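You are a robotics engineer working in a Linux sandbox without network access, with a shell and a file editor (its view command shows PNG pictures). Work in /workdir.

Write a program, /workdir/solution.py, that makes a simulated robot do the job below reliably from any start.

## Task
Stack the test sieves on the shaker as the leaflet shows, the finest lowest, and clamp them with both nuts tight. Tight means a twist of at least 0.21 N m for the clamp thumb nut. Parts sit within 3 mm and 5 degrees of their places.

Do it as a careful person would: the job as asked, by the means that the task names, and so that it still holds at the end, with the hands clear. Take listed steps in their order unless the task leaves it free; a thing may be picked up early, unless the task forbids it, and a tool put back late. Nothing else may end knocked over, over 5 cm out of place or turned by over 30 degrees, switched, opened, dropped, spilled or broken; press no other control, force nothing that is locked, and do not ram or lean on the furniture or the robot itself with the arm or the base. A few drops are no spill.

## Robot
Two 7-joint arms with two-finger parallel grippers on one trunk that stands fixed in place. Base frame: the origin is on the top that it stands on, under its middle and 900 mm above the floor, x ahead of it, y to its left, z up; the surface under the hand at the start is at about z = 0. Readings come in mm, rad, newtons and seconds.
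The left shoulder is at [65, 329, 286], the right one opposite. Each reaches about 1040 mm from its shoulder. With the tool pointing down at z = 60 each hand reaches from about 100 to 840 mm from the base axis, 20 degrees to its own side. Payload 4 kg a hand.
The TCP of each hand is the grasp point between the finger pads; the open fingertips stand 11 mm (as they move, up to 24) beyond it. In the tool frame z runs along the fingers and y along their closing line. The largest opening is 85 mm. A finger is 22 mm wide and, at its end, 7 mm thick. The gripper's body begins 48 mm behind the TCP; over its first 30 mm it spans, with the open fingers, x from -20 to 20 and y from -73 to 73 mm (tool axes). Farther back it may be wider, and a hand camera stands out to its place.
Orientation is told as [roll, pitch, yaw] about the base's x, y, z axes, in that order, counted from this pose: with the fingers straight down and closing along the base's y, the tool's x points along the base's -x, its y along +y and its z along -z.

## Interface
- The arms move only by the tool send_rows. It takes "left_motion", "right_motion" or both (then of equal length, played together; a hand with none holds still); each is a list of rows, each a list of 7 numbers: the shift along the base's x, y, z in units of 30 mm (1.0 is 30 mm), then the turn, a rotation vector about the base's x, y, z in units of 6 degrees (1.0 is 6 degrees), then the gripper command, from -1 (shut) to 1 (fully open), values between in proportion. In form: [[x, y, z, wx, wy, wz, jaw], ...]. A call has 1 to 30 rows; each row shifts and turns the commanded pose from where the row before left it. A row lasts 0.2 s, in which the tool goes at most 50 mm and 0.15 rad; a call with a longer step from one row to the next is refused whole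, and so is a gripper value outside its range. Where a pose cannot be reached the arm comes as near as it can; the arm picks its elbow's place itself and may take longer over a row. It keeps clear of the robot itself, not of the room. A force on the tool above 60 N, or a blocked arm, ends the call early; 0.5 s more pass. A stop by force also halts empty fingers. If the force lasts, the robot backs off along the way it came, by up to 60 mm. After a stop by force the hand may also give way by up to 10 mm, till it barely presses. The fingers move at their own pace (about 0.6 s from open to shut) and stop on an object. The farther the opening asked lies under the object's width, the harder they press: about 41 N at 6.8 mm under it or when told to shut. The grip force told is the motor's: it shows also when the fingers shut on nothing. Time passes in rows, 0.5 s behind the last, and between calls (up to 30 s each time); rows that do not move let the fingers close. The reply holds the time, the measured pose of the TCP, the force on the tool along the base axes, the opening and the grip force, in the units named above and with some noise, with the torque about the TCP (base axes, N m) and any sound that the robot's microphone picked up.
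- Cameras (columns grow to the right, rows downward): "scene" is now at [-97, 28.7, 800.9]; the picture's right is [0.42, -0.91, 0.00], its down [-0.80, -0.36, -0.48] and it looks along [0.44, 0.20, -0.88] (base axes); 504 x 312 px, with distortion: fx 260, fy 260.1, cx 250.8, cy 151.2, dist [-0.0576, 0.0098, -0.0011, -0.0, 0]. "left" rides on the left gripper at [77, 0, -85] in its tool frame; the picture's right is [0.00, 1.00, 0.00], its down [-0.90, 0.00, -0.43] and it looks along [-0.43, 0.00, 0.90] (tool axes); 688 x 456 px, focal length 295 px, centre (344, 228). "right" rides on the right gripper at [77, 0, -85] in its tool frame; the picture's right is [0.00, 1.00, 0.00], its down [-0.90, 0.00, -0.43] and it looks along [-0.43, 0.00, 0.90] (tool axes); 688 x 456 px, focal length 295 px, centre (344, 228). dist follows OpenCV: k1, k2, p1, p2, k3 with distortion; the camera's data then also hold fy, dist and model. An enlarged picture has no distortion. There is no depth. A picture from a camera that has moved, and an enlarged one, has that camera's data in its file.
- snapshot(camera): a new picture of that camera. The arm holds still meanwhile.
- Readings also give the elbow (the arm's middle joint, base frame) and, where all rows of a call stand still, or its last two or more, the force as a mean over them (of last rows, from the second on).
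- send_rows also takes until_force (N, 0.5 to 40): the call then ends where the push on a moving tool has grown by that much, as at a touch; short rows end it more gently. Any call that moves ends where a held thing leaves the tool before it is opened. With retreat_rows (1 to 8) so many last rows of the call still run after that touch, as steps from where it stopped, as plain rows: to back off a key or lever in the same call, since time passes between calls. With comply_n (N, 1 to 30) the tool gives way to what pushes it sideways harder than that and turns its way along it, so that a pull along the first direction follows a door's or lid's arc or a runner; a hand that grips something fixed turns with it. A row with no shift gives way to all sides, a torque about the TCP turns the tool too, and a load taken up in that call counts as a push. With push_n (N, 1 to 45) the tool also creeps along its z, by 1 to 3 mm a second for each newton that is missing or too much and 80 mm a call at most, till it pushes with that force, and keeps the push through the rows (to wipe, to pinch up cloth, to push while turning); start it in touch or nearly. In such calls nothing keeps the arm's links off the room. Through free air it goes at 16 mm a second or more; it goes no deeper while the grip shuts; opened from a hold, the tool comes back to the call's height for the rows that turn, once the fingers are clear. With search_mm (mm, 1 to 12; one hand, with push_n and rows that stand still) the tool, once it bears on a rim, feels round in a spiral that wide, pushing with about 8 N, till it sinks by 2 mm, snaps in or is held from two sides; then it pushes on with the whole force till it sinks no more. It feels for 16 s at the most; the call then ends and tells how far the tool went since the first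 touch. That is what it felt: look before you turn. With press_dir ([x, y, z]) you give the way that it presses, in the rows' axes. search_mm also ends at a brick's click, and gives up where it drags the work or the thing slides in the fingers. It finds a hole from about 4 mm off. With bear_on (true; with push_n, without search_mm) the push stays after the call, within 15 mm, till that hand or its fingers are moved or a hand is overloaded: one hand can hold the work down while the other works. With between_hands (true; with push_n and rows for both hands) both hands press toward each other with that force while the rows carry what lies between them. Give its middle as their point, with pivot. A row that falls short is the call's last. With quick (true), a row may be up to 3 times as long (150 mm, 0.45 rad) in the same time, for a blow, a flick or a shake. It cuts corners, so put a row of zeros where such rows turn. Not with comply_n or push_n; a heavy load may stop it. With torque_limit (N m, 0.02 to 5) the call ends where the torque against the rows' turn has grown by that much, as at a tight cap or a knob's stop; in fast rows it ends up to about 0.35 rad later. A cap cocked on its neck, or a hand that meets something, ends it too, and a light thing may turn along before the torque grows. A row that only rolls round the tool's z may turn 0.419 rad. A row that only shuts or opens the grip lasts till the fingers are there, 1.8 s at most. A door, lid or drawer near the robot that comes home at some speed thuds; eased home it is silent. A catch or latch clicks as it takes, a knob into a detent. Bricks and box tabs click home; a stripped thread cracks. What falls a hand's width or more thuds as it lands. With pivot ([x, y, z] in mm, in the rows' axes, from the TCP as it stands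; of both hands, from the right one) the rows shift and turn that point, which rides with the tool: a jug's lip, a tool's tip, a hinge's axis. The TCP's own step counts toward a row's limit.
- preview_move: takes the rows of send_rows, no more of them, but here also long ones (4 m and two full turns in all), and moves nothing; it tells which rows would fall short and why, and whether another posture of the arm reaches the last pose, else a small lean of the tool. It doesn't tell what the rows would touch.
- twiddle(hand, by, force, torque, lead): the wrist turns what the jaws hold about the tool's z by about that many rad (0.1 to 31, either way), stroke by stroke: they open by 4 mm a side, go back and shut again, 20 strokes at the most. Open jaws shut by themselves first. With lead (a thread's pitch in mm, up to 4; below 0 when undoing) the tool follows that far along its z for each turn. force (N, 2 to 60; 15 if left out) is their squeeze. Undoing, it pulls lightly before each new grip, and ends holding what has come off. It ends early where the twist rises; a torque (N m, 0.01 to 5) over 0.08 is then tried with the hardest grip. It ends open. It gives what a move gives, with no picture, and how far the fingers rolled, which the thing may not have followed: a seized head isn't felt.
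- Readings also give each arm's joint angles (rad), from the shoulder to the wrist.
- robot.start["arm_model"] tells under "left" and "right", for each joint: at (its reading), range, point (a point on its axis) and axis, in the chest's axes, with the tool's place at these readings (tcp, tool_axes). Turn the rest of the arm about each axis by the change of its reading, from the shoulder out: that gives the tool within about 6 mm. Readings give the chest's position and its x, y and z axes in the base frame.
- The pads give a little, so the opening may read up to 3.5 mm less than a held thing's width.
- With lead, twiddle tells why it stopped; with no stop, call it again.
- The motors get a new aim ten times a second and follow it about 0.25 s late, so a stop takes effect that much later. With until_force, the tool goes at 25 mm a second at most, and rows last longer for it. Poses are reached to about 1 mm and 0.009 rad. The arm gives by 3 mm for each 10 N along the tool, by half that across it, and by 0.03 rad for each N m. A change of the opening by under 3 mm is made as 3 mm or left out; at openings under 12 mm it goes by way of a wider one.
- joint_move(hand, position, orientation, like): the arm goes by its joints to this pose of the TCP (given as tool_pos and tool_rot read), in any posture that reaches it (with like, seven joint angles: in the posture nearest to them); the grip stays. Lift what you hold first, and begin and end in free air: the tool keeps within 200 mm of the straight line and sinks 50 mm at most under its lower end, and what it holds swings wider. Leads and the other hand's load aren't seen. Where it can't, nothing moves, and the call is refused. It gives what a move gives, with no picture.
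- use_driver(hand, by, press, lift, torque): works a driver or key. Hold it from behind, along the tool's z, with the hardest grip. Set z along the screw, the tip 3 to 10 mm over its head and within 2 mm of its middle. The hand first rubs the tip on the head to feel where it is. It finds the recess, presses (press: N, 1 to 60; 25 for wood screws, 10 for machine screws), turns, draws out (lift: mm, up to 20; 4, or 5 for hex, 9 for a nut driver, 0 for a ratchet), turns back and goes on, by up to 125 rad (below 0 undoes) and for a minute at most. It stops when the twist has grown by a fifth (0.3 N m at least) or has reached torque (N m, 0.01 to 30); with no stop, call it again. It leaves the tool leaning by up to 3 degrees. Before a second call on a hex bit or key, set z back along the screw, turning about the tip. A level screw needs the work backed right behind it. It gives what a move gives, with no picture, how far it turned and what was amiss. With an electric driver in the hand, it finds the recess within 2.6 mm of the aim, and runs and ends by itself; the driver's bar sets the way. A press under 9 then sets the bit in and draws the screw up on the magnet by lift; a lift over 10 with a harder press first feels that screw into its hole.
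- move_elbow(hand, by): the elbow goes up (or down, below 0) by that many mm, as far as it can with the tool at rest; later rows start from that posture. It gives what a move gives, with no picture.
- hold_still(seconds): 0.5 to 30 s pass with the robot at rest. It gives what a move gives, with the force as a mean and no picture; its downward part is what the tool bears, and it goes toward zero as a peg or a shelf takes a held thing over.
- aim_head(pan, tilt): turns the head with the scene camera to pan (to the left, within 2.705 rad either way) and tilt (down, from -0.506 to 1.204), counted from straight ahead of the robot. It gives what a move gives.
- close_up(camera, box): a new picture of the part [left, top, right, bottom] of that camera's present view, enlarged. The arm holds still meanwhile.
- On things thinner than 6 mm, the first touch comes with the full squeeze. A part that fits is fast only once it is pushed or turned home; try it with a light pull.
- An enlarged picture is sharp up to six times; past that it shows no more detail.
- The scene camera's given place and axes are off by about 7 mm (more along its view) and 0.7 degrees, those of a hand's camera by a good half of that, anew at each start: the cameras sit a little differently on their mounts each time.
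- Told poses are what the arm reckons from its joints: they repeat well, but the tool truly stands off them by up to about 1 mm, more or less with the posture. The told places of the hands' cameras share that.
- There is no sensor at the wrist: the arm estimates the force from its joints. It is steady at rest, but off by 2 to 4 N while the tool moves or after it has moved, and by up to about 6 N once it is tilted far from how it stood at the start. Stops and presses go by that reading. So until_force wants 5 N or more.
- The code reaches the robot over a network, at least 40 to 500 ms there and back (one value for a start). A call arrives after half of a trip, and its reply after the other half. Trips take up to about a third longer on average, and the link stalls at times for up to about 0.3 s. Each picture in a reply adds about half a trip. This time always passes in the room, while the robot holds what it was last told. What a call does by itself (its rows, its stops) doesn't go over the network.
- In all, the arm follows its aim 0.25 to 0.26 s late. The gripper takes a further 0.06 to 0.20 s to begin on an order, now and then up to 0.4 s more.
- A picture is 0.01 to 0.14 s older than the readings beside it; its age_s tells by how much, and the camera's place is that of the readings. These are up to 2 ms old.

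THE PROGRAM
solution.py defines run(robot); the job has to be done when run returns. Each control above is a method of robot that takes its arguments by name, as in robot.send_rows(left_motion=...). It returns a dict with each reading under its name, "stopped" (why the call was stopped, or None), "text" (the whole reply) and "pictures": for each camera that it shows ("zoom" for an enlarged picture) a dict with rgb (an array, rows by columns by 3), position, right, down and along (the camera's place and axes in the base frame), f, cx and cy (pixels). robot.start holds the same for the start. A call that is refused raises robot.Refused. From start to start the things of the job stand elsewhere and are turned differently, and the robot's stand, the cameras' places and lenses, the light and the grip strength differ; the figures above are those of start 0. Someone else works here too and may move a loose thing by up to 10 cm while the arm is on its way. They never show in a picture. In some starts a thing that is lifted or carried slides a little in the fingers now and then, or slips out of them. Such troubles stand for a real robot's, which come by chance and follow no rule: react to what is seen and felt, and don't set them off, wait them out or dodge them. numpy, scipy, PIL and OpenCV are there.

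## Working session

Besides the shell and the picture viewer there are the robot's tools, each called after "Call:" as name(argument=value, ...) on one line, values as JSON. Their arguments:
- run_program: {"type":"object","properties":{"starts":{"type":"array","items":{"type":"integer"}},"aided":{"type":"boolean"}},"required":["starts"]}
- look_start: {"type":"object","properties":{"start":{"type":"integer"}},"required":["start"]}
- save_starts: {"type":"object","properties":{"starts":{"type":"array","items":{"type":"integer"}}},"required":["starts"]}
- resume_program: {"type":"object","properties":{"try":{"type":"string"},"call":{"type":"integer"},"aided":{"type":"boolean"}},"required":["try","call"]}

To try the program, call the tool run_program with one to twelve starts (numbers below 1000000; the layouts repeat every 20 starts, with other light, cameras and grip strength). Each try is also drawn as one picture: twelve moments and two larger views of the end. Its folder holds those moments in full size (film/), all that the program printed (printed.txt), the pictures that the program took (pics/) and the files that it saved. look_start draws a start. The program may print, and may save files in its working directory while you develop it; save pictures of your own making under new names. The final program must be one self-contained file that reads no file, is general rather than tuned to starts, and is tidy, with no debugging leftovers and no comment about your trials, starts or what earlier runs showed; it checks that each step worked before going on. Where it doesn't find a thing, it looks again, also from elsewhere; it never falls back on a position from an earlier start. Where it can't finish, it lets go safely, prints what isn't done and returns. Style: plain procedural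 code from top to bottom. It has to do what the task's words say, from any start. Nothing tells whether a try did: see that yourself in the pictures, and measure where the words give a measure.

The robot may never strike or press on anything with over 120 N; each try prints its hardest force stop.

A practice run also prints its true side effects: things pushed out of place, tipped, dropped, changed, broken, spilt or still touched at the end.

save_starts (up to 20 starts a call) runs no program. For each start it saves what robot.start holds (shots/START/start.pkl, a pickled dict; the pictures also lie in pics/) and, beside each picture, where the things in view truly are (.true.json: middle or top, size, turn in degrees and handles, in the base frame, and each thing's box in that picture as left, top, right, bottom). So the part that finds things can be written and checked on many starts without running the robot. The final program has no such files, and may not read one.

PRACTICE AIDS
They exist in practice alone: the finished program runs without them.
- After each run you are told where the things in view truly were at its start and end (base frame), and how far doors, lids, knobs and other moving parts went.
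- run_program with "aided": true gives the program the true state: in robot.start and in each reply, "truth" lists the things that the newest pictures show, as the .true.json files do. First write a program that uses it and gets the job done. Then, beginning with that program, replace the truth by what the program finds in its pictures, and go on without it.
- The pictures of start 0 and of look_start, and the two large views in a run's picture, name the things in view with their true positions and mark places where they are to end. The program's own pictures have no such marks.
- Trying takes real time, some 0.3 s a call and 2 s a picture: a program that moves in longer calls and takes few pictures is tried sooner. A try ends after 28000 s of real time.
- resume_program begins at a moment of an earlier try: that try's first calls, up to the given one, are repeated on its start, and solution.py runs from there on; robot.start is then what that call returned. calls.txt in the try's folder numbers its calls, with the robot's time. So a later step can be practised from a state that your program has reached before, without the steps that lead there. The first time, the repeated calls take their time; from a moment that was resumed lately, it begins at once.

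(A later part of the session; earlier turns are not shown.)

```bash
cd /workdir && cat src/2_vision.py src/3_find.py
```

```text
# ---------------------------------------------------------------- pictures

def make_view(picture, hand, opening):
    """A picture with its camera's data as told, and a mask of the pixels that the gripper leaves free."""
    u, _, vt = np.linalg.svd(np.transpose([picture['right'], picture['down'], picture['along']]))
    told = (u @ vt, np.array(picture['position'], float))
    tool = told[0] @ CAMERA_AXES.T
    rgb = np.asarray(picture['rgb'], np.float32)
    return {'hand': hand, 'rgb': rgb, 'told': told, 'opening': opening, 'f': picture['f'],
            'centre': np.array([picture['cx'], picture['cy']]) - 0.5,
            'tool': (tool, told[1] - tool @ CAMERA_PLACE),
            'log': cv2.GaussianBlur(np.log(rgb + 25), (0, 0), 0.6 if picture['f'] < 500 else 1.2)}


def mount_view(view, mount):
    """Put the camera where it truly sits: mount is its shift and turn in its own axes."""
    axes, place = view['told']
    view['axes'], view['eye'] = axes @ turn(mount[3:]), place + axes @ mount[:3]
    view['free'] = np.ones(view['rgb'].shape[:2], np.uint8)
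    for box in finger_boxes(view['opening']):
        pixels = project(view, grid(*box.T) @ view['tool'][0].T + view['tool'][1])
        cv2.fillConvexPoly(view['free'], cv2.convexHull(np.clip(pixels, -2e4, 2e4).astype(np.int32)), 0)
    view['free'] = cv2.erode(view['free'], np.ones((5, 5)), borderValue=0)
    return view


def project(view, points):
    local = (points - view['eye']) @ view['axes']
    return view['centre'] + view['f'] * local[..., :2] / np.maximum(local[..., 2:], 1.0)


def rays_of(view, pixels):
    return unit(np.concatenate([(pixels - view['centre']) / view['f'], np.ones_like(pixels[..., :1])], -1)
                @ view['axes'].T)


def sample(image, pixels):
    return cv2.remap(image, np.atleast_3d(pixels.T).T.astype(np.float32), None, cv2.INTER_LINEAR)


def shows(view, points):
    return sample(view['free'], project(view, np.reshape(points, (1, -1, 3))))[0] > 0


def plane(z, step, x=(-60, 720), y=(-620, 680)):
    """A level grid of points over the bench, rows along y."""
    xs, ys = np.meshgrid(np.arange(*x, step), np.arange(*y, step))
    return np.dstack([xs, ys, np.full(xs.shape, z)]).astype(float)


# ---------------------------------------------------------------- calibration

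def features(view):
    """Features of the picture as seen from straight above: their rays in the camera's axes, and descriptors."""
    step = 1.1
    points = plane(10, step)
    pixels = project(view, points)
    top = cv2.remap(view['rgb'].mean(2).astype(np.uint8), pixels.astype(np.float32), None, cv2.INTER_CUBIC)
    sift = cv2.SIFT_create(1500, contrastThreshold=0.015)
    keys = sift.detect(top, sample(cv2.erode(view['free'], np.ones((15, 15))), pixels))
    keys = list({(round(key.pt[0]), round(key.pt[1])): key for key in keys}.values())
    for key in keys:
        key.angle = 0
    keys, descriptors = sift.compute(top, keys)
    places = points[0, 0] + np.array([[*key.pt, 0.25] for key in keys]) * step - 0.25 * step
    return unit((places - view['eye']) @ view['axes']), descriptors


def ray_gaps(eyes, axes, first, second, ray1, ray2):
    """By how many radians matched rays miss each other, and how far along each of them that is."""
    a, b = np.einsum('nij,nj->ni', axes[first], ray1), np.einsum('nij,nj->ni', axes[second], ray2)
    normal, base = np.cross(a, b), eyes[second] - eyes[first]
    depths = [np.sum(np.cross(base, ray) * normal, 1) / np.sum(normal ** 2, 1) for ray in (b, a)]
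    return np.sum(base * unit(normal), 1) / np.hypot(*depths), np.minimum(*depths)


def calibrate(views):
    """Each hand camera's shift and turn on its mount, such that rays to the same feature meet."""
    found = [features(mount_view(view, np.zeros(6))) for view in views]
    pairs = [(i, j, found[i][0][best.queryIdx], found[j][0][best.trainIdx])
             for i in range(len(views)) for j in range(i)
             for best, other in cv2.BFMatcher().knnMatch(found[i][1], found[j][1], k=2)
             if best.distance < 0.7 * other.distance]
    if len(pairs) < 200:
        raise Trouble('the pictures show too little to calibrate the cameras')
    pairs = [np.array(column) for column in zip(*pairs)]
    eyes, axes = np.array([view['eye'] for view in views]), np.array([view['axes'] for view in views])
    gaps, depths = ray_gaps(eyes, axes, *pairs)
    pairs = [column[(abs(gaps) < 0.04) & (depths > 100) & (depths < 1000)] for column in pairs]
    owner = np.array([view['hand'] == 'left' for view in views], int)
    mount_spread, view_spread = np.repeat([5, 0.01], 3), np.repeat([0.3, 0.0007], 3)

    def misses(x):
        x = x.reshape(-1, 6)
        off = x[owner] * mount_spread + x[2:] * view_spread
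        return 295 * ray_gaps(eyes + np.einsum('nij,nj->ni', axes, off[:, :3]), axes @ turn(off[:, 3:]), *pairs)[0]

    x = np.zeros(6 * (2 + len(views)))
    for scale in (3, 3, 1.5, 0.7, 0.5, 0.5, 0.5):
        miss = misses(x)
        slopes = np.array([misses(x + step) - miss for step in 1e-3 * np.eye(len(x))]) / 1e-3
        weighted = slopes / (scale ** 2 + miss ** 2)
        x -= np.linalg.solve(weighted @ slopes.T + np.eye(len(x)), weighted @ miss + x)
    return {'right': x[:6] * mount_spread, 'left': x[6:12] * mount_spread}


# ---------------------------------------------------------------- fitting shapes to edges

def doubled_angles(image):
    """Cosine and sine of twice the direction of the edge at each pixel; near zero where there is none."""
    dy, dx = np.gradient(image, axis=(0, 1))
    xx, yy, xy = (dx * dx).mean(2), (dy * dy).mean(2), (dx * dy).mean(2)
    return np.dstack([yy - xx, -2 * xy]) / (xx + yy + 0.04 ** 2)[..., None]


def edge_field(view, point, scale, half):
    """The picture as from a camera aimed at the point, scale mm to a pixel: that camera's axes, and the
    edges' directions as doubled angles."""
    along = unit(point - view['eye'])
    right = unit(np.cross(view['axes'][:, 1], along))
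    axes = np.c_[right, np.cross(along, right), along]
    finer = view['f'] * scale / np.linalg.norm(point - view['eye'])
    steps = np.arange(-half, half + 1) * scale
    pixels = project(view, point + steps[None, :, None] * axes[:, 0] + steps[:, None, None] * axes[:, 1])
    image = sample(cv2.GaussianBlur(view['log'], (0, 0), 0.4 * finer) if finer > 1.5 else view['log'], pixels)
    free = cv2.erode(sample(view['free'], pixels), np.ones((3, 3))).astype(np.float32)
    field = doubled_angles(image) * free[..., None]
    return axes, cv2.GaussianBlur(field, (0, 0), 0.6)


def spot(shape, point, turns, shifts, views, count=5):
    """The first turn, and those unlike it that match the pictures' edges best, each with its best shift."""
    half = 24
    scale = shape['size'] / (half - 4)
    reach = int(np.ceil(np.linalg.norm(shifts, axis=1).max() / scale))
    total = np.zeros((len(turns), len(shifts))) - 1e-3 * np.linalg.norm(shifts, axis=1)
    for view in views:
        axes, field = edge_field(view, point, scale, half + reach)
        points, tangents, seen = outline(shape, (view['eye'] - point) @ turns)
        to_camera = np.swapaxes(turns, 1, 2) @ axes
        local, tangents = points @ to_camera, tangents @ to_camera
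        depth = np.linalg.norm(point - view['eye'])
        cells = np.rint(local[..., :2] * depth / (depth + local[..., 2:]) / scale).astype(int)
        cells = np.clip(cells + half, 0, 2 * half)
        line = (tangents[..., 0] + 1j * tangents[..., 1]) ** 2 * seen
        line = line / np.sqrt(abs(line) + 1e-6)
        line = line / np.sqrt(abs(line).sum(1, keepdims=True))
        templates = np.zeros((len(turns), 2, 2 * half + 1, 2 * half + 1), np.float32)
        for channel, part in enumerate((line.real, line.imag)):
            np.add.at(templates, (np.arange(len(turns))[:, None], channel, cells[..., 1], cells[..., 0]), part)
        patches = sliding_window_view(field, (2 * half + 1, 2 * half + 1), (0, 1))
        response = templates.reshape(len(turns), -1) @ patches.reshape((2 * reach + 1) ** 2, -1).T
        moved = np.rint(shifts @ axes[:, :2] / scale).astype(int) + reach
        total += response[:, moved[:, 1] * (2 * reach + 1) + moved[:, 0]]
    best, poses = total.max(1), []
    for _ in range(count):
        k = best.argmax() if poses else 0
        poses.append((turns[k], point + shifts[total[k].argmax()]))
        best[angle(turns[:, :, 2], turns[k][:, 2]) < 20] = -np.inf
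    return poses


def find_edges(shape, pose, view, reach):
    """Seek each visible edge point up to reach mm to either side. Gives the points (in the part's axes), the
    normals of the planes through the eye in which the edges were found, and the edges' contrast."""
    R, t = pose
    points, tangents, seen = outline(shape, (view['eye'] - t)[None] @ R)
    world, along = points[0] @ R.T + t, tangents @ R.T
    across = np.cross(unit(world - view['eye']), along)
    keep = seen[0] & shows(view, world) & (np.linalg.norm(across, axis=1) > 0.3)
    if not keep.any():
        return np.zeros((0, 3)), np.zeros((0, 3)), np.zeros(0)
    world, along, across = world[keep], along[keep], unit(across[keep])
    pixel = np.linalg.norm(t - view['eye']) / view['f']
    blur = max(0.7 * pixel, reach / 5)
    steps = span(reach + blur, blur / 2)
    line = world[:, None] + steps[:, None] * across[:, None]
    profile = np.mean([sample(view['log'], project(view, line + k * 1.5 * blur * along[:, None]))
                       for k in (-1, 0, 1)], 0)
    contrast = np.sqrt(np.mean((profile[:, 4:] - profile[:, :-4]) ** 2, 2))
    steps = steps[2:-2]
    peak = np.zeros(contrast.shape, bool)
    peak[:, 1:-1] = (contrast[:, 1:-1] >= contrast[:, :-2]) & (contrast[:, 1:-1] > contrast[:, 2:])
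    peak &= sample(view['free'], project(view, line)).all(1)[:, None]
    merit = peak * contrast / (contrast + 0.15) * np.exp(-(steps / reach) ** 2)
    k, rows = np.clip(merit.argmax(1), 1, len(steps) - 2), np.arange(len(world))
    before, at, after = contrast[rows, k - 1], contrast[rows, k], contrast[rows, k + 1]
    offset = steps[k] + (steps[1] - steps[0]) * np.clip((after - before) / (2 * (2 * at - before - after) + 1e-9), -1, 1)
    normals = unit(np.cross(world + offset[:, None] * across - view['eye'], along))
    return points[0][keep], normals, at * peak[rows, k]


def fit(shape, pose, views, reach=3.0, spread=(10, 10, 10, 20, 20, 20), frame=np.eye(3)):
    """Move a pose till the shape's edges lie on those in the pictures; also gives the share that then do.

    spread tells how far the given pose may be off, along and about the frame's axes (mm, degrees).
    """
    R, t = pose
    stiffness = np.kron(np.eye(2), frame) / np.r_[spread[:3], np.radians(spread[3:])]
    stiffness = stiffness @ stiffness.T
    for width in np.geomspace(reach, 0.8, 7):
        found = []
        for view in views:
            pixel = np.linalg.norm(t - view['eye']) / view['f']
            points, normals, contrast = find_edges(shape, (R, t), view, max(width, 1.3 * pixel))
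            found.append(np.c_[points, normals, normals @ view['eye'], contrast, 0 * contrast + 0.3 * pixel + 0.15])
        points, normals, level, contrast, noise = np.split(np.vstack(found), [3, 6, 7, 8], 1)
        level, strength, noise = level[:, 0], contrast[:, 0] ** 2 / (contrast[:, 0] ** 2 + 0.05 ** 2), noise[:, 0]
        for _ in range(3):
            miss = np.sum(normals * (points @ R.T + t), 1) - level
            slopes = np.c_[normals, np.cross(points @ R.T, normals)]
            weighted = slopes.T * 0.3 * strength / (np.maximum(noise, width / 3) ** 2 + miss ** 2)
            drift = np.r_[t - pose[1], Rotation.from_matrix(R @ pose[0].T).as_rotvec()]
            step = -np.linalg.solve(weighted @ slopes + stiffness, weighted @ miss + stiffness @ drift)
            R, t = turn(step[3:]) @ R, t + step[:3]
    return (R, t), np.sum(strength * np.exp(-(miss / noise) ** 2 / 2)) / (len(miss) + 10)


# ---------------------------------------------------------------- finding things

MAP_STEP = 2.0


def top_view(views, paint, z):
    """The mean over the views of paint(view, pixels) on a level plane; zero where under two views see it."""
    points = plane(z, MAP_STEP)
    total, count = 0.0, 0.0
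    for view in views:
        pixels = project(view, points)
        free = cv2.erode(sample(view['free'], pixels), np.ones((3, 3))).astype(np.float32)
        total, count = total + free * paint(view, pixels), count + free
    return np.where(count >= 2, total / np.maximum(count, 1), 0)


def kernel_cells(radius):
    steps = span(np.ceil(radius / MAP_STEP) * MAP_STEP, MAP_STEP)
    return np.meshgrid(steps, steps)


def peaks(score, count, apart):
    """Indices of the highest places of a map, at least so many mm apart."""
    score, found = score.copy(), []
    for _ in range(count):
        found.append(np.unravel_index(score.argmax(), score.shape))
        cv2.circle(score, [int(k) for k in found[-1][::-1]], int(apart / MAP_STEP), -1e9, -1)
    return found


def rectangles(top, length, width, z, count=1):
    """Poses of the rectangles on a top view that stand out most from a band round them."""
    x, y = kernel_cells(np.hypot(length, width) / 2 + 25)
    best, best_yaw = np.full(top.shape, -1e9), np.zeros(top.shape)
    for yaw in np.arange(0, 180, min(4, 600 / length)):
        cos, sin = np.cos(np.radians(yaw)), np.sin(np.radians(yaw))
        beyond = np.maximum(abs(x * cos + y * sin) - length / 2, abs(y * cos - x * sin) - width / 2)
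        within, around = (beyond < 0) & (beyond > -25), (beyond > 0) & (beyond < 25)
        score = cv2.filter2D(top.astype(np.float32), -1, within / within.sum() - around / around.sum())
        best_yaw[score > best] = yaw
        best = np.maximum(best, score)
    return [(yawed(best_yaw[k]), plane(z, MAP_STEP)[k]) for k in peaks(best, count, length / 2)]


def roundness(views, radius, z):
    """A top view of how well the edges round each place run in a circle of about this radius."""
    def paint(view, pixels):
        field = doubled_angles(sample(cv2.GaussianBlur(view['log'], (0, 0), 0.5), pixels))
        return field[..., 0] + 1j * field[..., 1]

    field = top_view(views, paint, z)
    x, y = kernel_cells(radius + 12)
    ring = np.exp(-((np.hypot(x, y) - radius + 1) / 5) ** 2)
    ring = ring / ring.sum() * np.exp(2j * np.arctan2(x, -y))
    return cv2.filter2D(field.real, -1, ring.real) + cv2.filter2D(field.imag, -1, ring.imag)


def beyond_board(board, points):
    """How far outside the board's outline the points lie; below zero over it."""
    return (abs((points - board[1]) @ board[0])[..., :2] - np.array(BOARD_SIZE) / 2).max(-1)


def ground(board, points):
    return BOARD_TOP * (beyond_board(board, points) < 0)


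def find_board(views):
    """The board is the grey rectangle on the wood."""
    def paint(view, pixels):
        return np.clip(0.8 - sample(view['log'][..., 0] - view['log'][..., 2], pixels), 0, 0.7)

    return rectangles(top_view(views, paint, BOARD_TOP), *BOARD_SIZE, BOARD_TOP)[0]


def board_white(views, board):
    """The colour in which these views show the board."""
    spots = grid(span(300, 10), span(120, 10), [0]) @ board[0].T + board[1]
    return np.median(np.vstack([sample(view['rgb'], project(view, spots[None]))[0][shows(view, spots)]
                                for view in views]), 0)


def colours(view, pixels):
    """Hue, saturation and value at these pixels, with the board as white."""
    rgb = sample(view['rgb'], pixels) / view['white']
    return np.moveaxis(cv2.cvtColor(rgb, cv2.COLOR_RGB2HSV), -1, 0)


def tint(name, view, pixels):
    """Which of these pixels have the colour that marks the named thing."""
    hue, saturation, value = colours(view, pixels)
    if name in SIEVE_HUES:
        warm = 10 < SIEVE_HUES[name] < 60
        return (abs((hue - SIEVE_HUES[name] + 180) % 360 - 180) < (7 if warm else 13)) & (saturation > (0.58 if warm else 0.4))
    if name in NUTS:
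        return (hue < 65) & ((hue > 37.5) & (saturation > 0.3) | (hue > 31) & (saturation > 0.6))
    if name == 'shaker':
        return (abs(hue - 214) < 15) & (abs(saturation - 0.26) < 0.14)
    if name == 'pan':
        return (saturation < 0.22) & (value > 0.45)
    return (saturation < 0.35) & (value < 0.55)


def best_views(views, point, count=6):
    around = point + grid([-15, 15], [-15, 15], [0])
    return sorted((view for view in views if shows(view, around).all()),
                  key=lambda view: np.linalg.norm(view['eye'] - point))[:count]


def body(shape, pose, step=4.0):
    """Points that fill a thing."""
    points = grid(*[np.linspace(-half, half, int(2 * half / step) + 2) for half in abs(shape['points']).max(0)])
    return np.vstack([points[inside(shape, points, -0.1)], shape['points']]) @ pose[0].T + pose[1]


def likeness(name, pose, views):
    """From 0 to 1: how well the colour at this pose suits the named thing."""
    points = body(shape_of(name), pose)
    share = np.mean(np.concatenate([tint(name, view, project(view, points[None]))[0][shows(view, points)]
                                    for view in views] + [[0]]))
    return min(1.0, share / {'pan': 0.7, 'bar': 0.6, 'lid': 0.15}.get(name, 0.25))


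def oddness(shape, pose, board):
    """How unlike a thing at rest a pose is: off the ground or in it, propped up by nothing, or overturned."""
    points = shape['points'] @ pose[0].T + pose[1]
    gap = abs((points[:, 2] - ground(board, points)).min())
    tilt = angle(pose[0][:, 2], UP)
    askew = min(tilt, abs(tilt - 90), 180 - tilt) * (abs(beyond_board(board, pose[1])) > shape['size'])
    return (np.clip(gap - 2.5, 0, 8) * 0.012 + np.clip(askew - 6, 0, 12) * 0.008
            + 0.05 * (tilt > 60) + 0.05 * (tilt > 120))


def locate(shape, point, views, board, within):
    """The pose of a thing that rests within so many mm of the point, and how well it fits."""
    turns = yawed(np.arange(0, 180, 3)) if shape is BAR else aligning(UP, directions(15))
    steps = span(within, shape['size'] / 22)
    spread = (10, 10, 10, 0.3 if shape is BAR else 20, 20, 20)
    fits = [fit(shape, pose, views, 3, spread, pose[0])
            for pose in spot(shape, point, turns, grid(steps, steps, steps), views)]
    return max(((pose, quality - oddness(shape, pose, board)) for pose, quality in fits), key=lambda found: found[1])


def find_shaker(views, board):
    top = top_view(views, lambda view, pixels: tint('shaker', view, pixels), 46)
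    pose = rectangles(top * (beyond_board(board, plane(46, MAP_STEP)) < 60), 160, 100, 46)[0]
    return fit(SHAKER, pose, best_views(views, pose[1], 10), 6, (5, 5, 1, 0.1, 0.1, 5))


def footprints(things, margin):
    """A top view that is 0 under these things and within the margin of them, else 1."""
    cells = plane(0, MAP_STEP)
    free = np.ones(cells.shape[:2], np.float32)
    for name, pose in things.items():
        filled = (body(shape_of(name), pose)[:, :2] - cells[0, 0, :2]) / MAP_STEP
        cv2.fillConvexPoly(free, cv2.convexHull(np.rint(filled).astype(np.int32)), 0)
    return cv2.erode(free, (np.hypot(*kernel_cells(margin)) <= margin).astype(np.uint8))


def find_thing(name, views, board, known, wrong):
    """Search the bench for a loose thing, leaving out the known things and the places found wrong before."""
    shape, z, radius = (NUT, 17, 15) if name in NUTS else (shape_of(name), 28, 29)
    cells = plane(z, MAP_STEP)
    allowed = footprints(known, 2) * np.clip(1.3 - beyond_board(board, cells) / 250, 0, 1)
    top = top_view(views, lambda view, pixels: tint(name, view, pixels), z) * allowed
    if shape is BAR:
        points = [pose[1] for pose in rectangles(top, 148, 26, z, 2)]
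    else:
        disc = np.hypot(*kernel_cells(radius)) < radius
        share = cv2.filter2D(top, -1, disc / disc.sum()) / (0.6 if name == 'pan' else 0.12)
        score = roundness(views, radius, z) * allowed * np.clip(share, 0.2, 1)
        points = [cells[k] for k in peaks(score, 3 if name in SIEVE_HUES else 5, radius)]
    best, best_merit = None, 0.2
    for point in points:
        near = best_views(views, point)
        if len(near) >= 2:
            pose, quality = locate(shape, point, near, board, 12)
            merit = (quality * (0.4 + 0.6 * likeness(name, pose, near))
                     - np.clip(beyond_board(board, pose[1]) - 75, 0, 200) / 1000
                     - sum(0.12 for place in wrong if np.linalg.norm(place - pose[1]) < 12))
            if merit > best_merit:
                best, best_merit = pose, merit
    return best


def clutter(views, board, known):
    """Heights of whatever else stands on the bench: the space through which no view sees bare ground."""
    cells = plane(0, 3 * MAP_STEP)
    heights, standing = np.zeros(cells.shape[:2], np.float32), np.ones(cells.shape[:2], bool)
    for z in range(10, 260, 16):
        points = cells + z * UP
        for view in views:
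            pixels = project(view, points)
            hue, saturation, value = colours(view, pixels)
            hits = points + (points - view['eye']) * (z - BOARD_TOP) / (view['eye'][2] - z)
            bare = np.where(beyond_board(board, hits) < 0, saturation < 0.2,
                            (abs(hue - 33) < 9) & (saturation > 0.2) & (saturation < 0.62))
            standing &= ~(bare & (value > 0.55) & (sample(view['free'], pixels) > 0))
        heights[standing] = z
    heights = cv2.resize(heights, plane(0, MAP_STEP).shape[1::-1], interpolation=cv2.INTER_NEAREST)
    heights *= footprints(known, 12) * (beyond_board(board, plane(0, MAP_STEP)) > 8)
    heights = cv2.morphologyEx(heights, cv2.MORPH_OPEN, np.ones((7, 7)))
    # Clear glass shows the ground through it, so allow for more than is seen.
    return np.minimum(cv2.dilate(heights, (np.hypot(*kernel_cells(12)) <= 12).astype(np.uint8)) * 1.8, 270)
```

```bash
cd /workdir && cat src/4_arm.py src/5_plan.py
```

```text
# ---------------------------------------------------------------- arms and hands

HANDS = {'right': 1, 'left': -1}
UPPER_ARM, FOREARM, WRIST_TO_TCP = 420.8, 314.3, 309.5
SAFE_HEIGHT = 330.0


def posture(w, hand, R, t):
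    """Elbow-up joint angles for tool poses, and how much room (about in radians) they leave before a limit."""
    mirror = np.array([1, HANDS[hand], 1])
    R = R * mirror * mirror[:, None]
    shoulder = w['shoulder'][hand] * mirror
    wrist = t * mirror - WRIST_TO_TCP * R[..., 2] - shoulder
    x, y, z = np.moveaxis(wrist, -1, 0)
    reach = np.linalg.norm(wrist, axis=-1)
    heading = np.arctan2(y, x)
    elbow = np.arccos(np.clip((reach ** 2 - UPPER_ARM ** 2 - FOREARM ** 2) / (2 * UPPER_ARM * FOREARM), -1, 1))
    lean = np.arctan2(np.hypot(x, y), z) - np.arctan2(FOREARM * np.sin(elbow), UPPER_ARM + FOREARM * np.cos(elbow))
    forearm = turn(np.multiply.outer(heading, UP)) @ turn(np.multiply.outer(lean + elbow, [0, 1, 0]))
    rest = np.swapaxes(forearm, -1, -2) @ R
    twist, bend = np.arctan2(-rest[..., 1, 2], rest[..., 0, 2]), np.arccos(np.clip(rest[..., 2, 2], -1, 1))
    roll = np.arctan2(rest[..., 2, 1], rest[..., 2, 0])
    rooms = [2.2 - abs(heading), elbow - 0.35, 2.44 - elbow, 2.3 - abs(twist), bend - 0.25, 1.97 - bend, 2.9 - abs(roll)]
    for column, needed in ((-shoulder[:2], 85), (shoulder[:2] * [0, -2], 115)):
        along = np.clip(wrist[..., :2] @ column / (x * x + y * y + 1), 0, 1)
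        rooms.append((np.linalg.norm(along[..., None] * wrist[..., :2] - column, axis=-1) - needed) / 100)
    return np.stack([heading, lean, 0 * x, elbow, twist, bend, roll], -1), np.min(rooms, 0)


def tool_pose(w, hand):
    reply = w['reply']
    return tool_axes(*np.degrees(reply[f'{hand}_tool_rot'])), np.array(reply[f'{hand}_tool_pos'], float)


def opening_of(w, hand):
    return w['reply'][f'{hand}_opening']


def check_hold(w):
    """Notice when the held thing has left the fingers."""
    held = w['held']
    if held and opening_of(w, held['hand']) < held['width'] - 12:
        w['held'] = None
        w['stale'] = True
        raise Trouble(f"the {held['name']} slipped out of the fingers")


def glide(w, hand, pose, step=40.0, touch=None):
    """Go straight to a pose. With touch (N), stop at a touch and tell whether there was one."""
    (R, t), jaw = w['aim'][hand], float(np.clip(w['jaw'][hand] / 42.5 - 1, -1, 1))
    shift, swivel = pose[1] - t, np.degrees(Rotation.from_matrix(pose[0] @ R.T).as_rotvec())
    count = int(max(1, np.ceil(np.linalg.norm(shift) / step), np.ceil(np.linalg.norm(swivel) / 7)))
    row = [*(shift / count / 30).tolist(), *(swivel / count / 6).tolist(), jaw]
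    for done in range(0, count, 30):
        options = {'until_force': touch} if touch else {}
        w['reply'] = w['robot'].send_rows(**{f'{hand}_motion': [row] * min(30, count - done)}, **options)
        w['aim'][hand] = tool_pose(w, hand)
        check_hold(w)
        if w['reply']['stopped'] and touch:
            return True
        if w['reply']['stopped']:
            raise Trouble(f"the {hand} arm was {w['reply']['stopped']}")
    R, t = w['aim'][hand]
    if np.linalg.norm(t - pose[1]) > 5 or angle(R.T, pose[0].T).max() > 3:
        raise Trouble(f'the {hand} arm fell short of its aim')
    w['aim'][hand] = pose
    return False


def set_jaw(w, hand, opening):
    w['jaw'][hand] = opening
    glide(w, hand, w['aim'][hand])


def swing(w, hand, pose):
    """A long move by the joints, high over the bench."""
    orientation = Rotation.from_matrix(pose[0] @ FINGERS_DOWN).as_euler('xyz')
    try:
        w['reply'] = w['robot'].joint_move(hand=hand, position=pose[1].tolist(), orientation=orientation.tolist(),
                                           like=posture(w, hand, *pose)[0].tolist())
    except w['robot'].Refused as refusal:
        raise Trouble(f'the {hand} arm cannot go there: {refusal}') from refusal
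    stopped = w['reply']['stopped']
    w['reply'] = w['robot'].hold_still(seconds=0.5)
    w['aim'][hand], w['parked'][hand] = tool_pose(w, hand), False
    check_hold(w)
    if stopped:
        raise Trouble(f'the {hand} arm was {stopped}')


def back_out(w, hand):
    """Go up again along the way that the hand came down."""
    while w['way_back'][hand]:
        glide(w, hand, w['way_back'][hand][-1])
        w['way_back'][hand].pop()


def park(w, hand):
    back_out(w, hand)
    if not w['parked'][hand]:
        swing(w, hand, (tool_axes(0, 0, -90 * HANDS[hand]), np.array([220.0, -570 * HANDS[hand], 470])))
        w['parked'][hand] = True


def go(w, hand, way):
    """With the other hand out of the way, swing to the first pose of a way and glide down through the rest."""
    park(w, 'left' if hand == 'right' else 'right')
    back_out(w, hand)
    swing(w, hand, way[0])
    for behind, ahead in zip(way, way[1:]):
        w['way_back'][hand].append(behind)
        glide(w, hand, ahead)


def look(w, hand, point=None, radius=None):
    """A view from a hand's camera; with a point, enlarged to about the radius round it."""
    if point is None:
        picture = w['robot'].snapshot(camera=hand)['pictures'][hand]
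    else:
        lens, (R, t) = w['lens'][hand], tool_pose(w, hand)
        size = np.array(np.shape(lens['rgb'])[1::-1])
        local = ((point - t) @ R - CAMERA_PLACE) @ CAMERA_AXES
        half = size / size[1] * np.clip(lens['f'] * radius * np.linalg.norm(local) / local[2] ** 2, 38, size[1] / 2)
        middle = np.clip([lens['cx'], lens['cy']] + lens['f'] * local[:2] / local[2], half, size - half)
        box = np.rint([*(middle - half), *(middle + half)]).astype(int).tolist()
        picture = w['robot'].close_up(camera=hand, box=box)['pictures']['zoom']
    view = mount_view(make_view(picture, hand, opening_of(w, hand)), w['mount'].get(hand, np.zeros(6)))
    view['white'] = w['white'].get(hand)
    w['aim'][hand] = view['tool']
    return view


# ---------------------------------------------------------------- planning

LEVEL_STEP = 4.0
STANDOFF = 110.0
LEAST_ROOM = 3
HOVER_HEIGHT = 295.0


def grips_of(name):
    """Ways to hold a thing: width, height of the middle of the grip on it, how far the fingertips go past that,
    how far they may stay back for the ground's sake, and the most that the tool may lean from the thing's axis."""
    if name in NUTS:
        return [(30, 1.5, 4.5, 4.5, 180)]
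    return {'lid': [(23, 5, 4.5, 3, 10), (58, -4, 3, 4, 180)], 'bar': [(26, 0, 3, 3, 30)]}.get(name, [(58, 3, 6, 8, 180)])


def rods(w):
    R, t = w['shaker']
    return [np.r_[(t + side * ROD_OFFSET * R[:, 0])[:2], ROD_TOP] for side in (-1, 1)]


def room_map(w, without):
    """For each level and cell over the bench, the distance to the nearest obstacle but the named thing."""
    cells, heights = plane(0, MAP_STEP), w['clutter'].copy()
    things = {name: pose for name, pose in w['things'].items() if name != without}
    solids = [body(shape_of(name), pose) for name, pose in {**things, 'shaker': w['shaker']}.items()]
    for points in solids + [w['rests']]:
        x, y = np.rint((points[:, :2] - cells[0, 0, :2]) / MAP_STEP).astype(int).T
        np.maximum.at(heights, (y.clip(0, heights.shape[0] - 1), x.clip(0, heights.shape[1] - 1)), points[:, 2])
    columns = [(rod, 6.5, ROD_TOP) for rod in rods(w)] + [(w['shoulder'][hand], 55, 400) for hand in HANDS]
    columns += [(np.zeros(3), 50, 400), (w['shaker'][1], 24, 40 + 20 * min(len(w['placed']), len(STACK)))]
    for place, radius, top in columns:
        heights = np.where(np.linalg.norm(cells[..., :2] - place[:2], axis=2) < radius, np.maximum(heights, top), heights)
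    levels, below = [], 0
    for z in np.arange(0, 400, LEVEL_STEP):
        beside = cv2.distanceTransform((heights <= z).astype(np.uint8), cv2.DIST_L2, 5) * MAP_STEP
        below = np.minimum(np.minimum(beside, 60), below + LEVEL_STEP if levels else 60)
        levels.append(below.astype(np.uint8))
    return np.array(levels)


def room(rooms, points, R, t):
    """For each tool pose, the least distance from these points of the hand to an obstacle."""
    cells = (points @ np.swapaxes(R, -1, -2) + t[..., None, :] - plane(0, 500)[0, 0]) / [MAP_STEP, MAP_STEP, LEVEL_STEP]
    x, y, z = np.moveaxis(np.clip(cells + [0.5, 0.5, 0], 0, np.array(rooms.shape[::-1]) - 1).astype(int), -1, 0)
    return rooms[z, y, x].min(-1)


def height_over_ground(w, points, R, t):
    world = points @ np.swapaxes(R, -1, -2) + t[..., None, :]
    return (world[..., 2] - BOARD_TOP * (beyond_board(w['board'], world) < 2)).min(-1)


def passable(w, hand, way, rooms, points):
    """Whether a hand can glide through these poses, all turned alike, within its limits and touching nothing."""
    R = way[0][0]
    line = np.vstack([np.linspace(a[1], b[1], int(np.linalg.norm(a[1] - b[1]) / 12) + 2) for a, b in zip(way, way[1:])])
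    angles, slack = posture(w, hand, R, line)
    return slack.min() > 0 and abs(np.diff(angles, axis=0)).max() < 0.5 and room(rooms, points, R, line).min() >= LEAST_ROOM


def way_down(w, hand, way, rooms, points):
    """These poses with one at the safe height put before them, or None if there is no such way."""
    R, t = way[0]
    outward = unit((t - w['shoulder'][hand]) * [1, 1, 0])
    for shift in (0, -40, 40, -80, 80, -130, 130, -190):
        whole = [(R, t + shift * outward + UP * max(SAFE_HEIGHT - t[2], 0)), *way]
        if passable(w, hand, whole, rooms, points):
            return whole
    return None


def reaches(w, hand, point):
    return posture(w, hand, yawed(np.arange(0, 360, 30)) @ FINGERS_DOWN, np.r_[point[:2], HOVER_HEIGHT])[1].max() > 0.1


def plan_grasp(w, name, pose, now=None):
    """The best way to take a thing: along its axis if that can be, and with room to spare. Of two about as good,
    the one like the plan that is being followed now."""
    shape, rooms, options = shape_of(name), room_map(w, name), []
    around = [0, 180] if shape is BAR else np.arange(0, 360, 12)
    spin, lean = grid(around, np.arange(-170, 181, 10)).T
    R_all = pose[0] @ yawed(spin) @ turn(np.outer(np.radians(lean), [0, 1, 0])) @ FINGERS_DOWN
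    slant = angle(R_all[:, :, 2], -UP)
    for rank, (width, middle, depth, most_rise, most_lean) in enumerate(grips_of(name)):
        opening = width + 14
        points = gripper_points(opening)
        both = np.vstack([points, gripper_points(width)])
        t_all = pose[1] + middle * pose[0][:, 2] + (depth - fingertip(width)) * R_all[:, :, 2]
        for hand in HANDS:
            slack = np.minimum(posture(w, hand, R_all, t_all)[1],
                               posture(w, hand, R_all, t_all - STANDOFF * R_all[:, :, 2])[1])
            keep = (slack > 0) & (slant < 58) & (abs(lean) <= most_lean)
            R, t = R_all[keep], t_all[keep]
            rise = np.maximum(1.5 - height_over_ground(w, both, R, t), 0)
            t = t + np.outer(rise, UP)
            free = np.min([room(rooms, points, R, t - back * R[:, :, 2]) for back in (0, 30, 70)], 0)
            cost = ((abs(lean[keep]) > 10) + abs(lean[keep]) / 50 + slant[keep] / 120 + rise / 10 + rank
                    + 6 / (free + 2.0) + 0.03 / (slack[keep] + 0.05) + 2 * (not reaches(w, hand, seat_of(w, name, hand)[1])))
            for failed_hand, axes in w['failed'].get(name, []):
                cost += (failed_hand == hand) * (angle(np.swapaxes(R, 1, 2), axes.T).max(1) < 25)
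            if now:
                cost -= 0.3 * (now['hand'] == hand) * (angle(np.swapaxes(R, 1, 2), now['grasp'][0].T).max(1) < 15)
            options += [(cost[k], hand, R[k], t[k], width, opening, points)
                        for k in np.flatnonzero((rise <= most_rise) & (free >= LEAST_ROOM))]
    for _, hand, R, t, width, opening, points in sorted(options, key=lambda option: option[0])[:150]:
        way = way_down(w, hand, [(R, t - STANDOFF * R[:, 2]), (R, t)], rooms, points)
        if way:
            return {'hand': hand, 'way': way[:-1], 'grasp': (R, t), 'width': width, 'opening': opening}
    raise Trouble(f'there is no room to take the {name}')


def seat_of(w, name, hand):
    """The pose in which a thing belongs; for a nut, on the tip of the free rod that is nearer to this arm."""
    R, t = w['shaker']
    if name in NUTS:
        free = [rod for rod in rods(w) if all(np.linalg.norm(rod - used) > 30 for used in w['used_rods'])]
        return R, min(free, key=lambda rod: np.linalg.norm(rod - w['shoulder'][hand]))
    return R, np.r_[t[:2], 216 if name == 'bar' else 198 if name == 'lid' else 59 + 20 * STACK.index(name)]


def tool_for(held, seat, R):
    """The tool pose, turned as nearly like R as may be, that brings the held thing into its seat."""
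    axes = R @ held['pose'][0]
    if held['name'] == 'bar':
        flip = np.sign(np.sum(axes * seat[0], 0))
        R = seat[0] * [flip[0], flip[0] * flip[2], flip[2]] @ held['pose'][0].T
    else:
        R = aligning(axes[:, 2], UP) @ R
    return R, seat[1] - R @ held['pose'][1]


def plan_placing(w, seat):
    """A way to a pose from which the camera sights the seat, with the hand so turned that it then passes between
    the rods; None if the thing is held too askew for that."""
    held = w['held']
    hand, name = held['hand'], held['name']
    if angle(held['pose'][0][:, 2], -UP) > (14 if name in NUTS else 22):
        return None
    rooms, points = room_map(w, name), gripper_points(held['width'] + 8)
    support = seat[1][2] + (-14 if name in NUTS or name == 'bar' else -7)
    options = []
    for yaw in np.arange(0, 360, 3):
        R, t = tool_for(held, seat, yawed(yaw) @ FINGERS_DOWN)
        sight = (R, seat[1] - R @ [*((42, 55) if name == 'bar' else (77, 0)), HOVER_HEIGHT - seat[1][2]])
        slack = posture(w, hand, R, np.array([t, sight[1]]))[1].min()
        if slack > 0 and (points @ R[2]).min() + t[2] > support + 0.5:
            options.append((10 / (room(rooms, points, R, t) + 1.0) + 0.05 / (slack + 0.05), R, t, sight))
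    for _, R, t, sight in sorted(options, key=lambda option: option[0]):
        way = way_down(w, hand, [sight, (R, np.r_[t[:2], HOVER_HEIGHT]), (R, t)], rooms, points)
        if way:
            return way[:2]
    return None


def plan_setting_down(w):
    """A way to a free place on the board, and the tool pose that puts the held thing down there most upright."""
    held = w['held']
    hand, shape = held['hand'], shape_of(held['name'])
    rooms, points = room_map(w, held['name']), gripper_points(held['width'] + 14)
    thing = shape['points'] @ held['pose'][0].T + held['pose'][1]
    points = np.vstack([points, thing])
    places = grid(span(260, 20), span(80, 20), [0]) @ w['board'][0].T + w['board'][1]
    ring = np.vstack([yawed(np.arange(0, 360, 20))[:, :, 0] * radius for radius in (0, 20, 40)]) + 2 * UP
    free = room(rooms, ring, np.eye(3), places)
    places = places[np.argsort(-np.minimum(free, 45.0) + abs(places[:, 1]) / 20)[:40:4]]
    R_all = np.array([tool_axes(roll, pitch, yaw) for roll in (0, -45, 45) if shape is BAR or not roll
                      for pitch in range(-55, 56, 5) for yaw in range(0, 360, 30)])
    tilt = angle(R_all @ held['pose'][0][:, 2], UP)
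    options = []
    for rank, place in enumerate(places):
        t_all = place - R_all @ held['pose'][1]
        t_all[:, 2] -= height_over_ground(w, points, R_all, t_all)
        slack = posture(w, hand, R_all, t_all)[1]
        cost = tilt / 20 + angle(R_all[:, :, 2], -UP) / 60 + 0.03 / (abs(slack) + 0.05) + rank / 20
        options += [(cost[k], R_all[k], t_all[k]) for k in np.flatnonzero(slack > 0)]
    for _, R, t in sorted(options, key=lambda option: option[0])[:300]:
        way = way_down(w, hand, [(R, t + 20 * UP - 70 * R[:, 2]), (R, t + 20 * UP), (R, t)], rooms, points)
        if way:
            return way[:-1], way[-1]
    raise Trouble(f"there is no free place to set the {held['name']} down")
```

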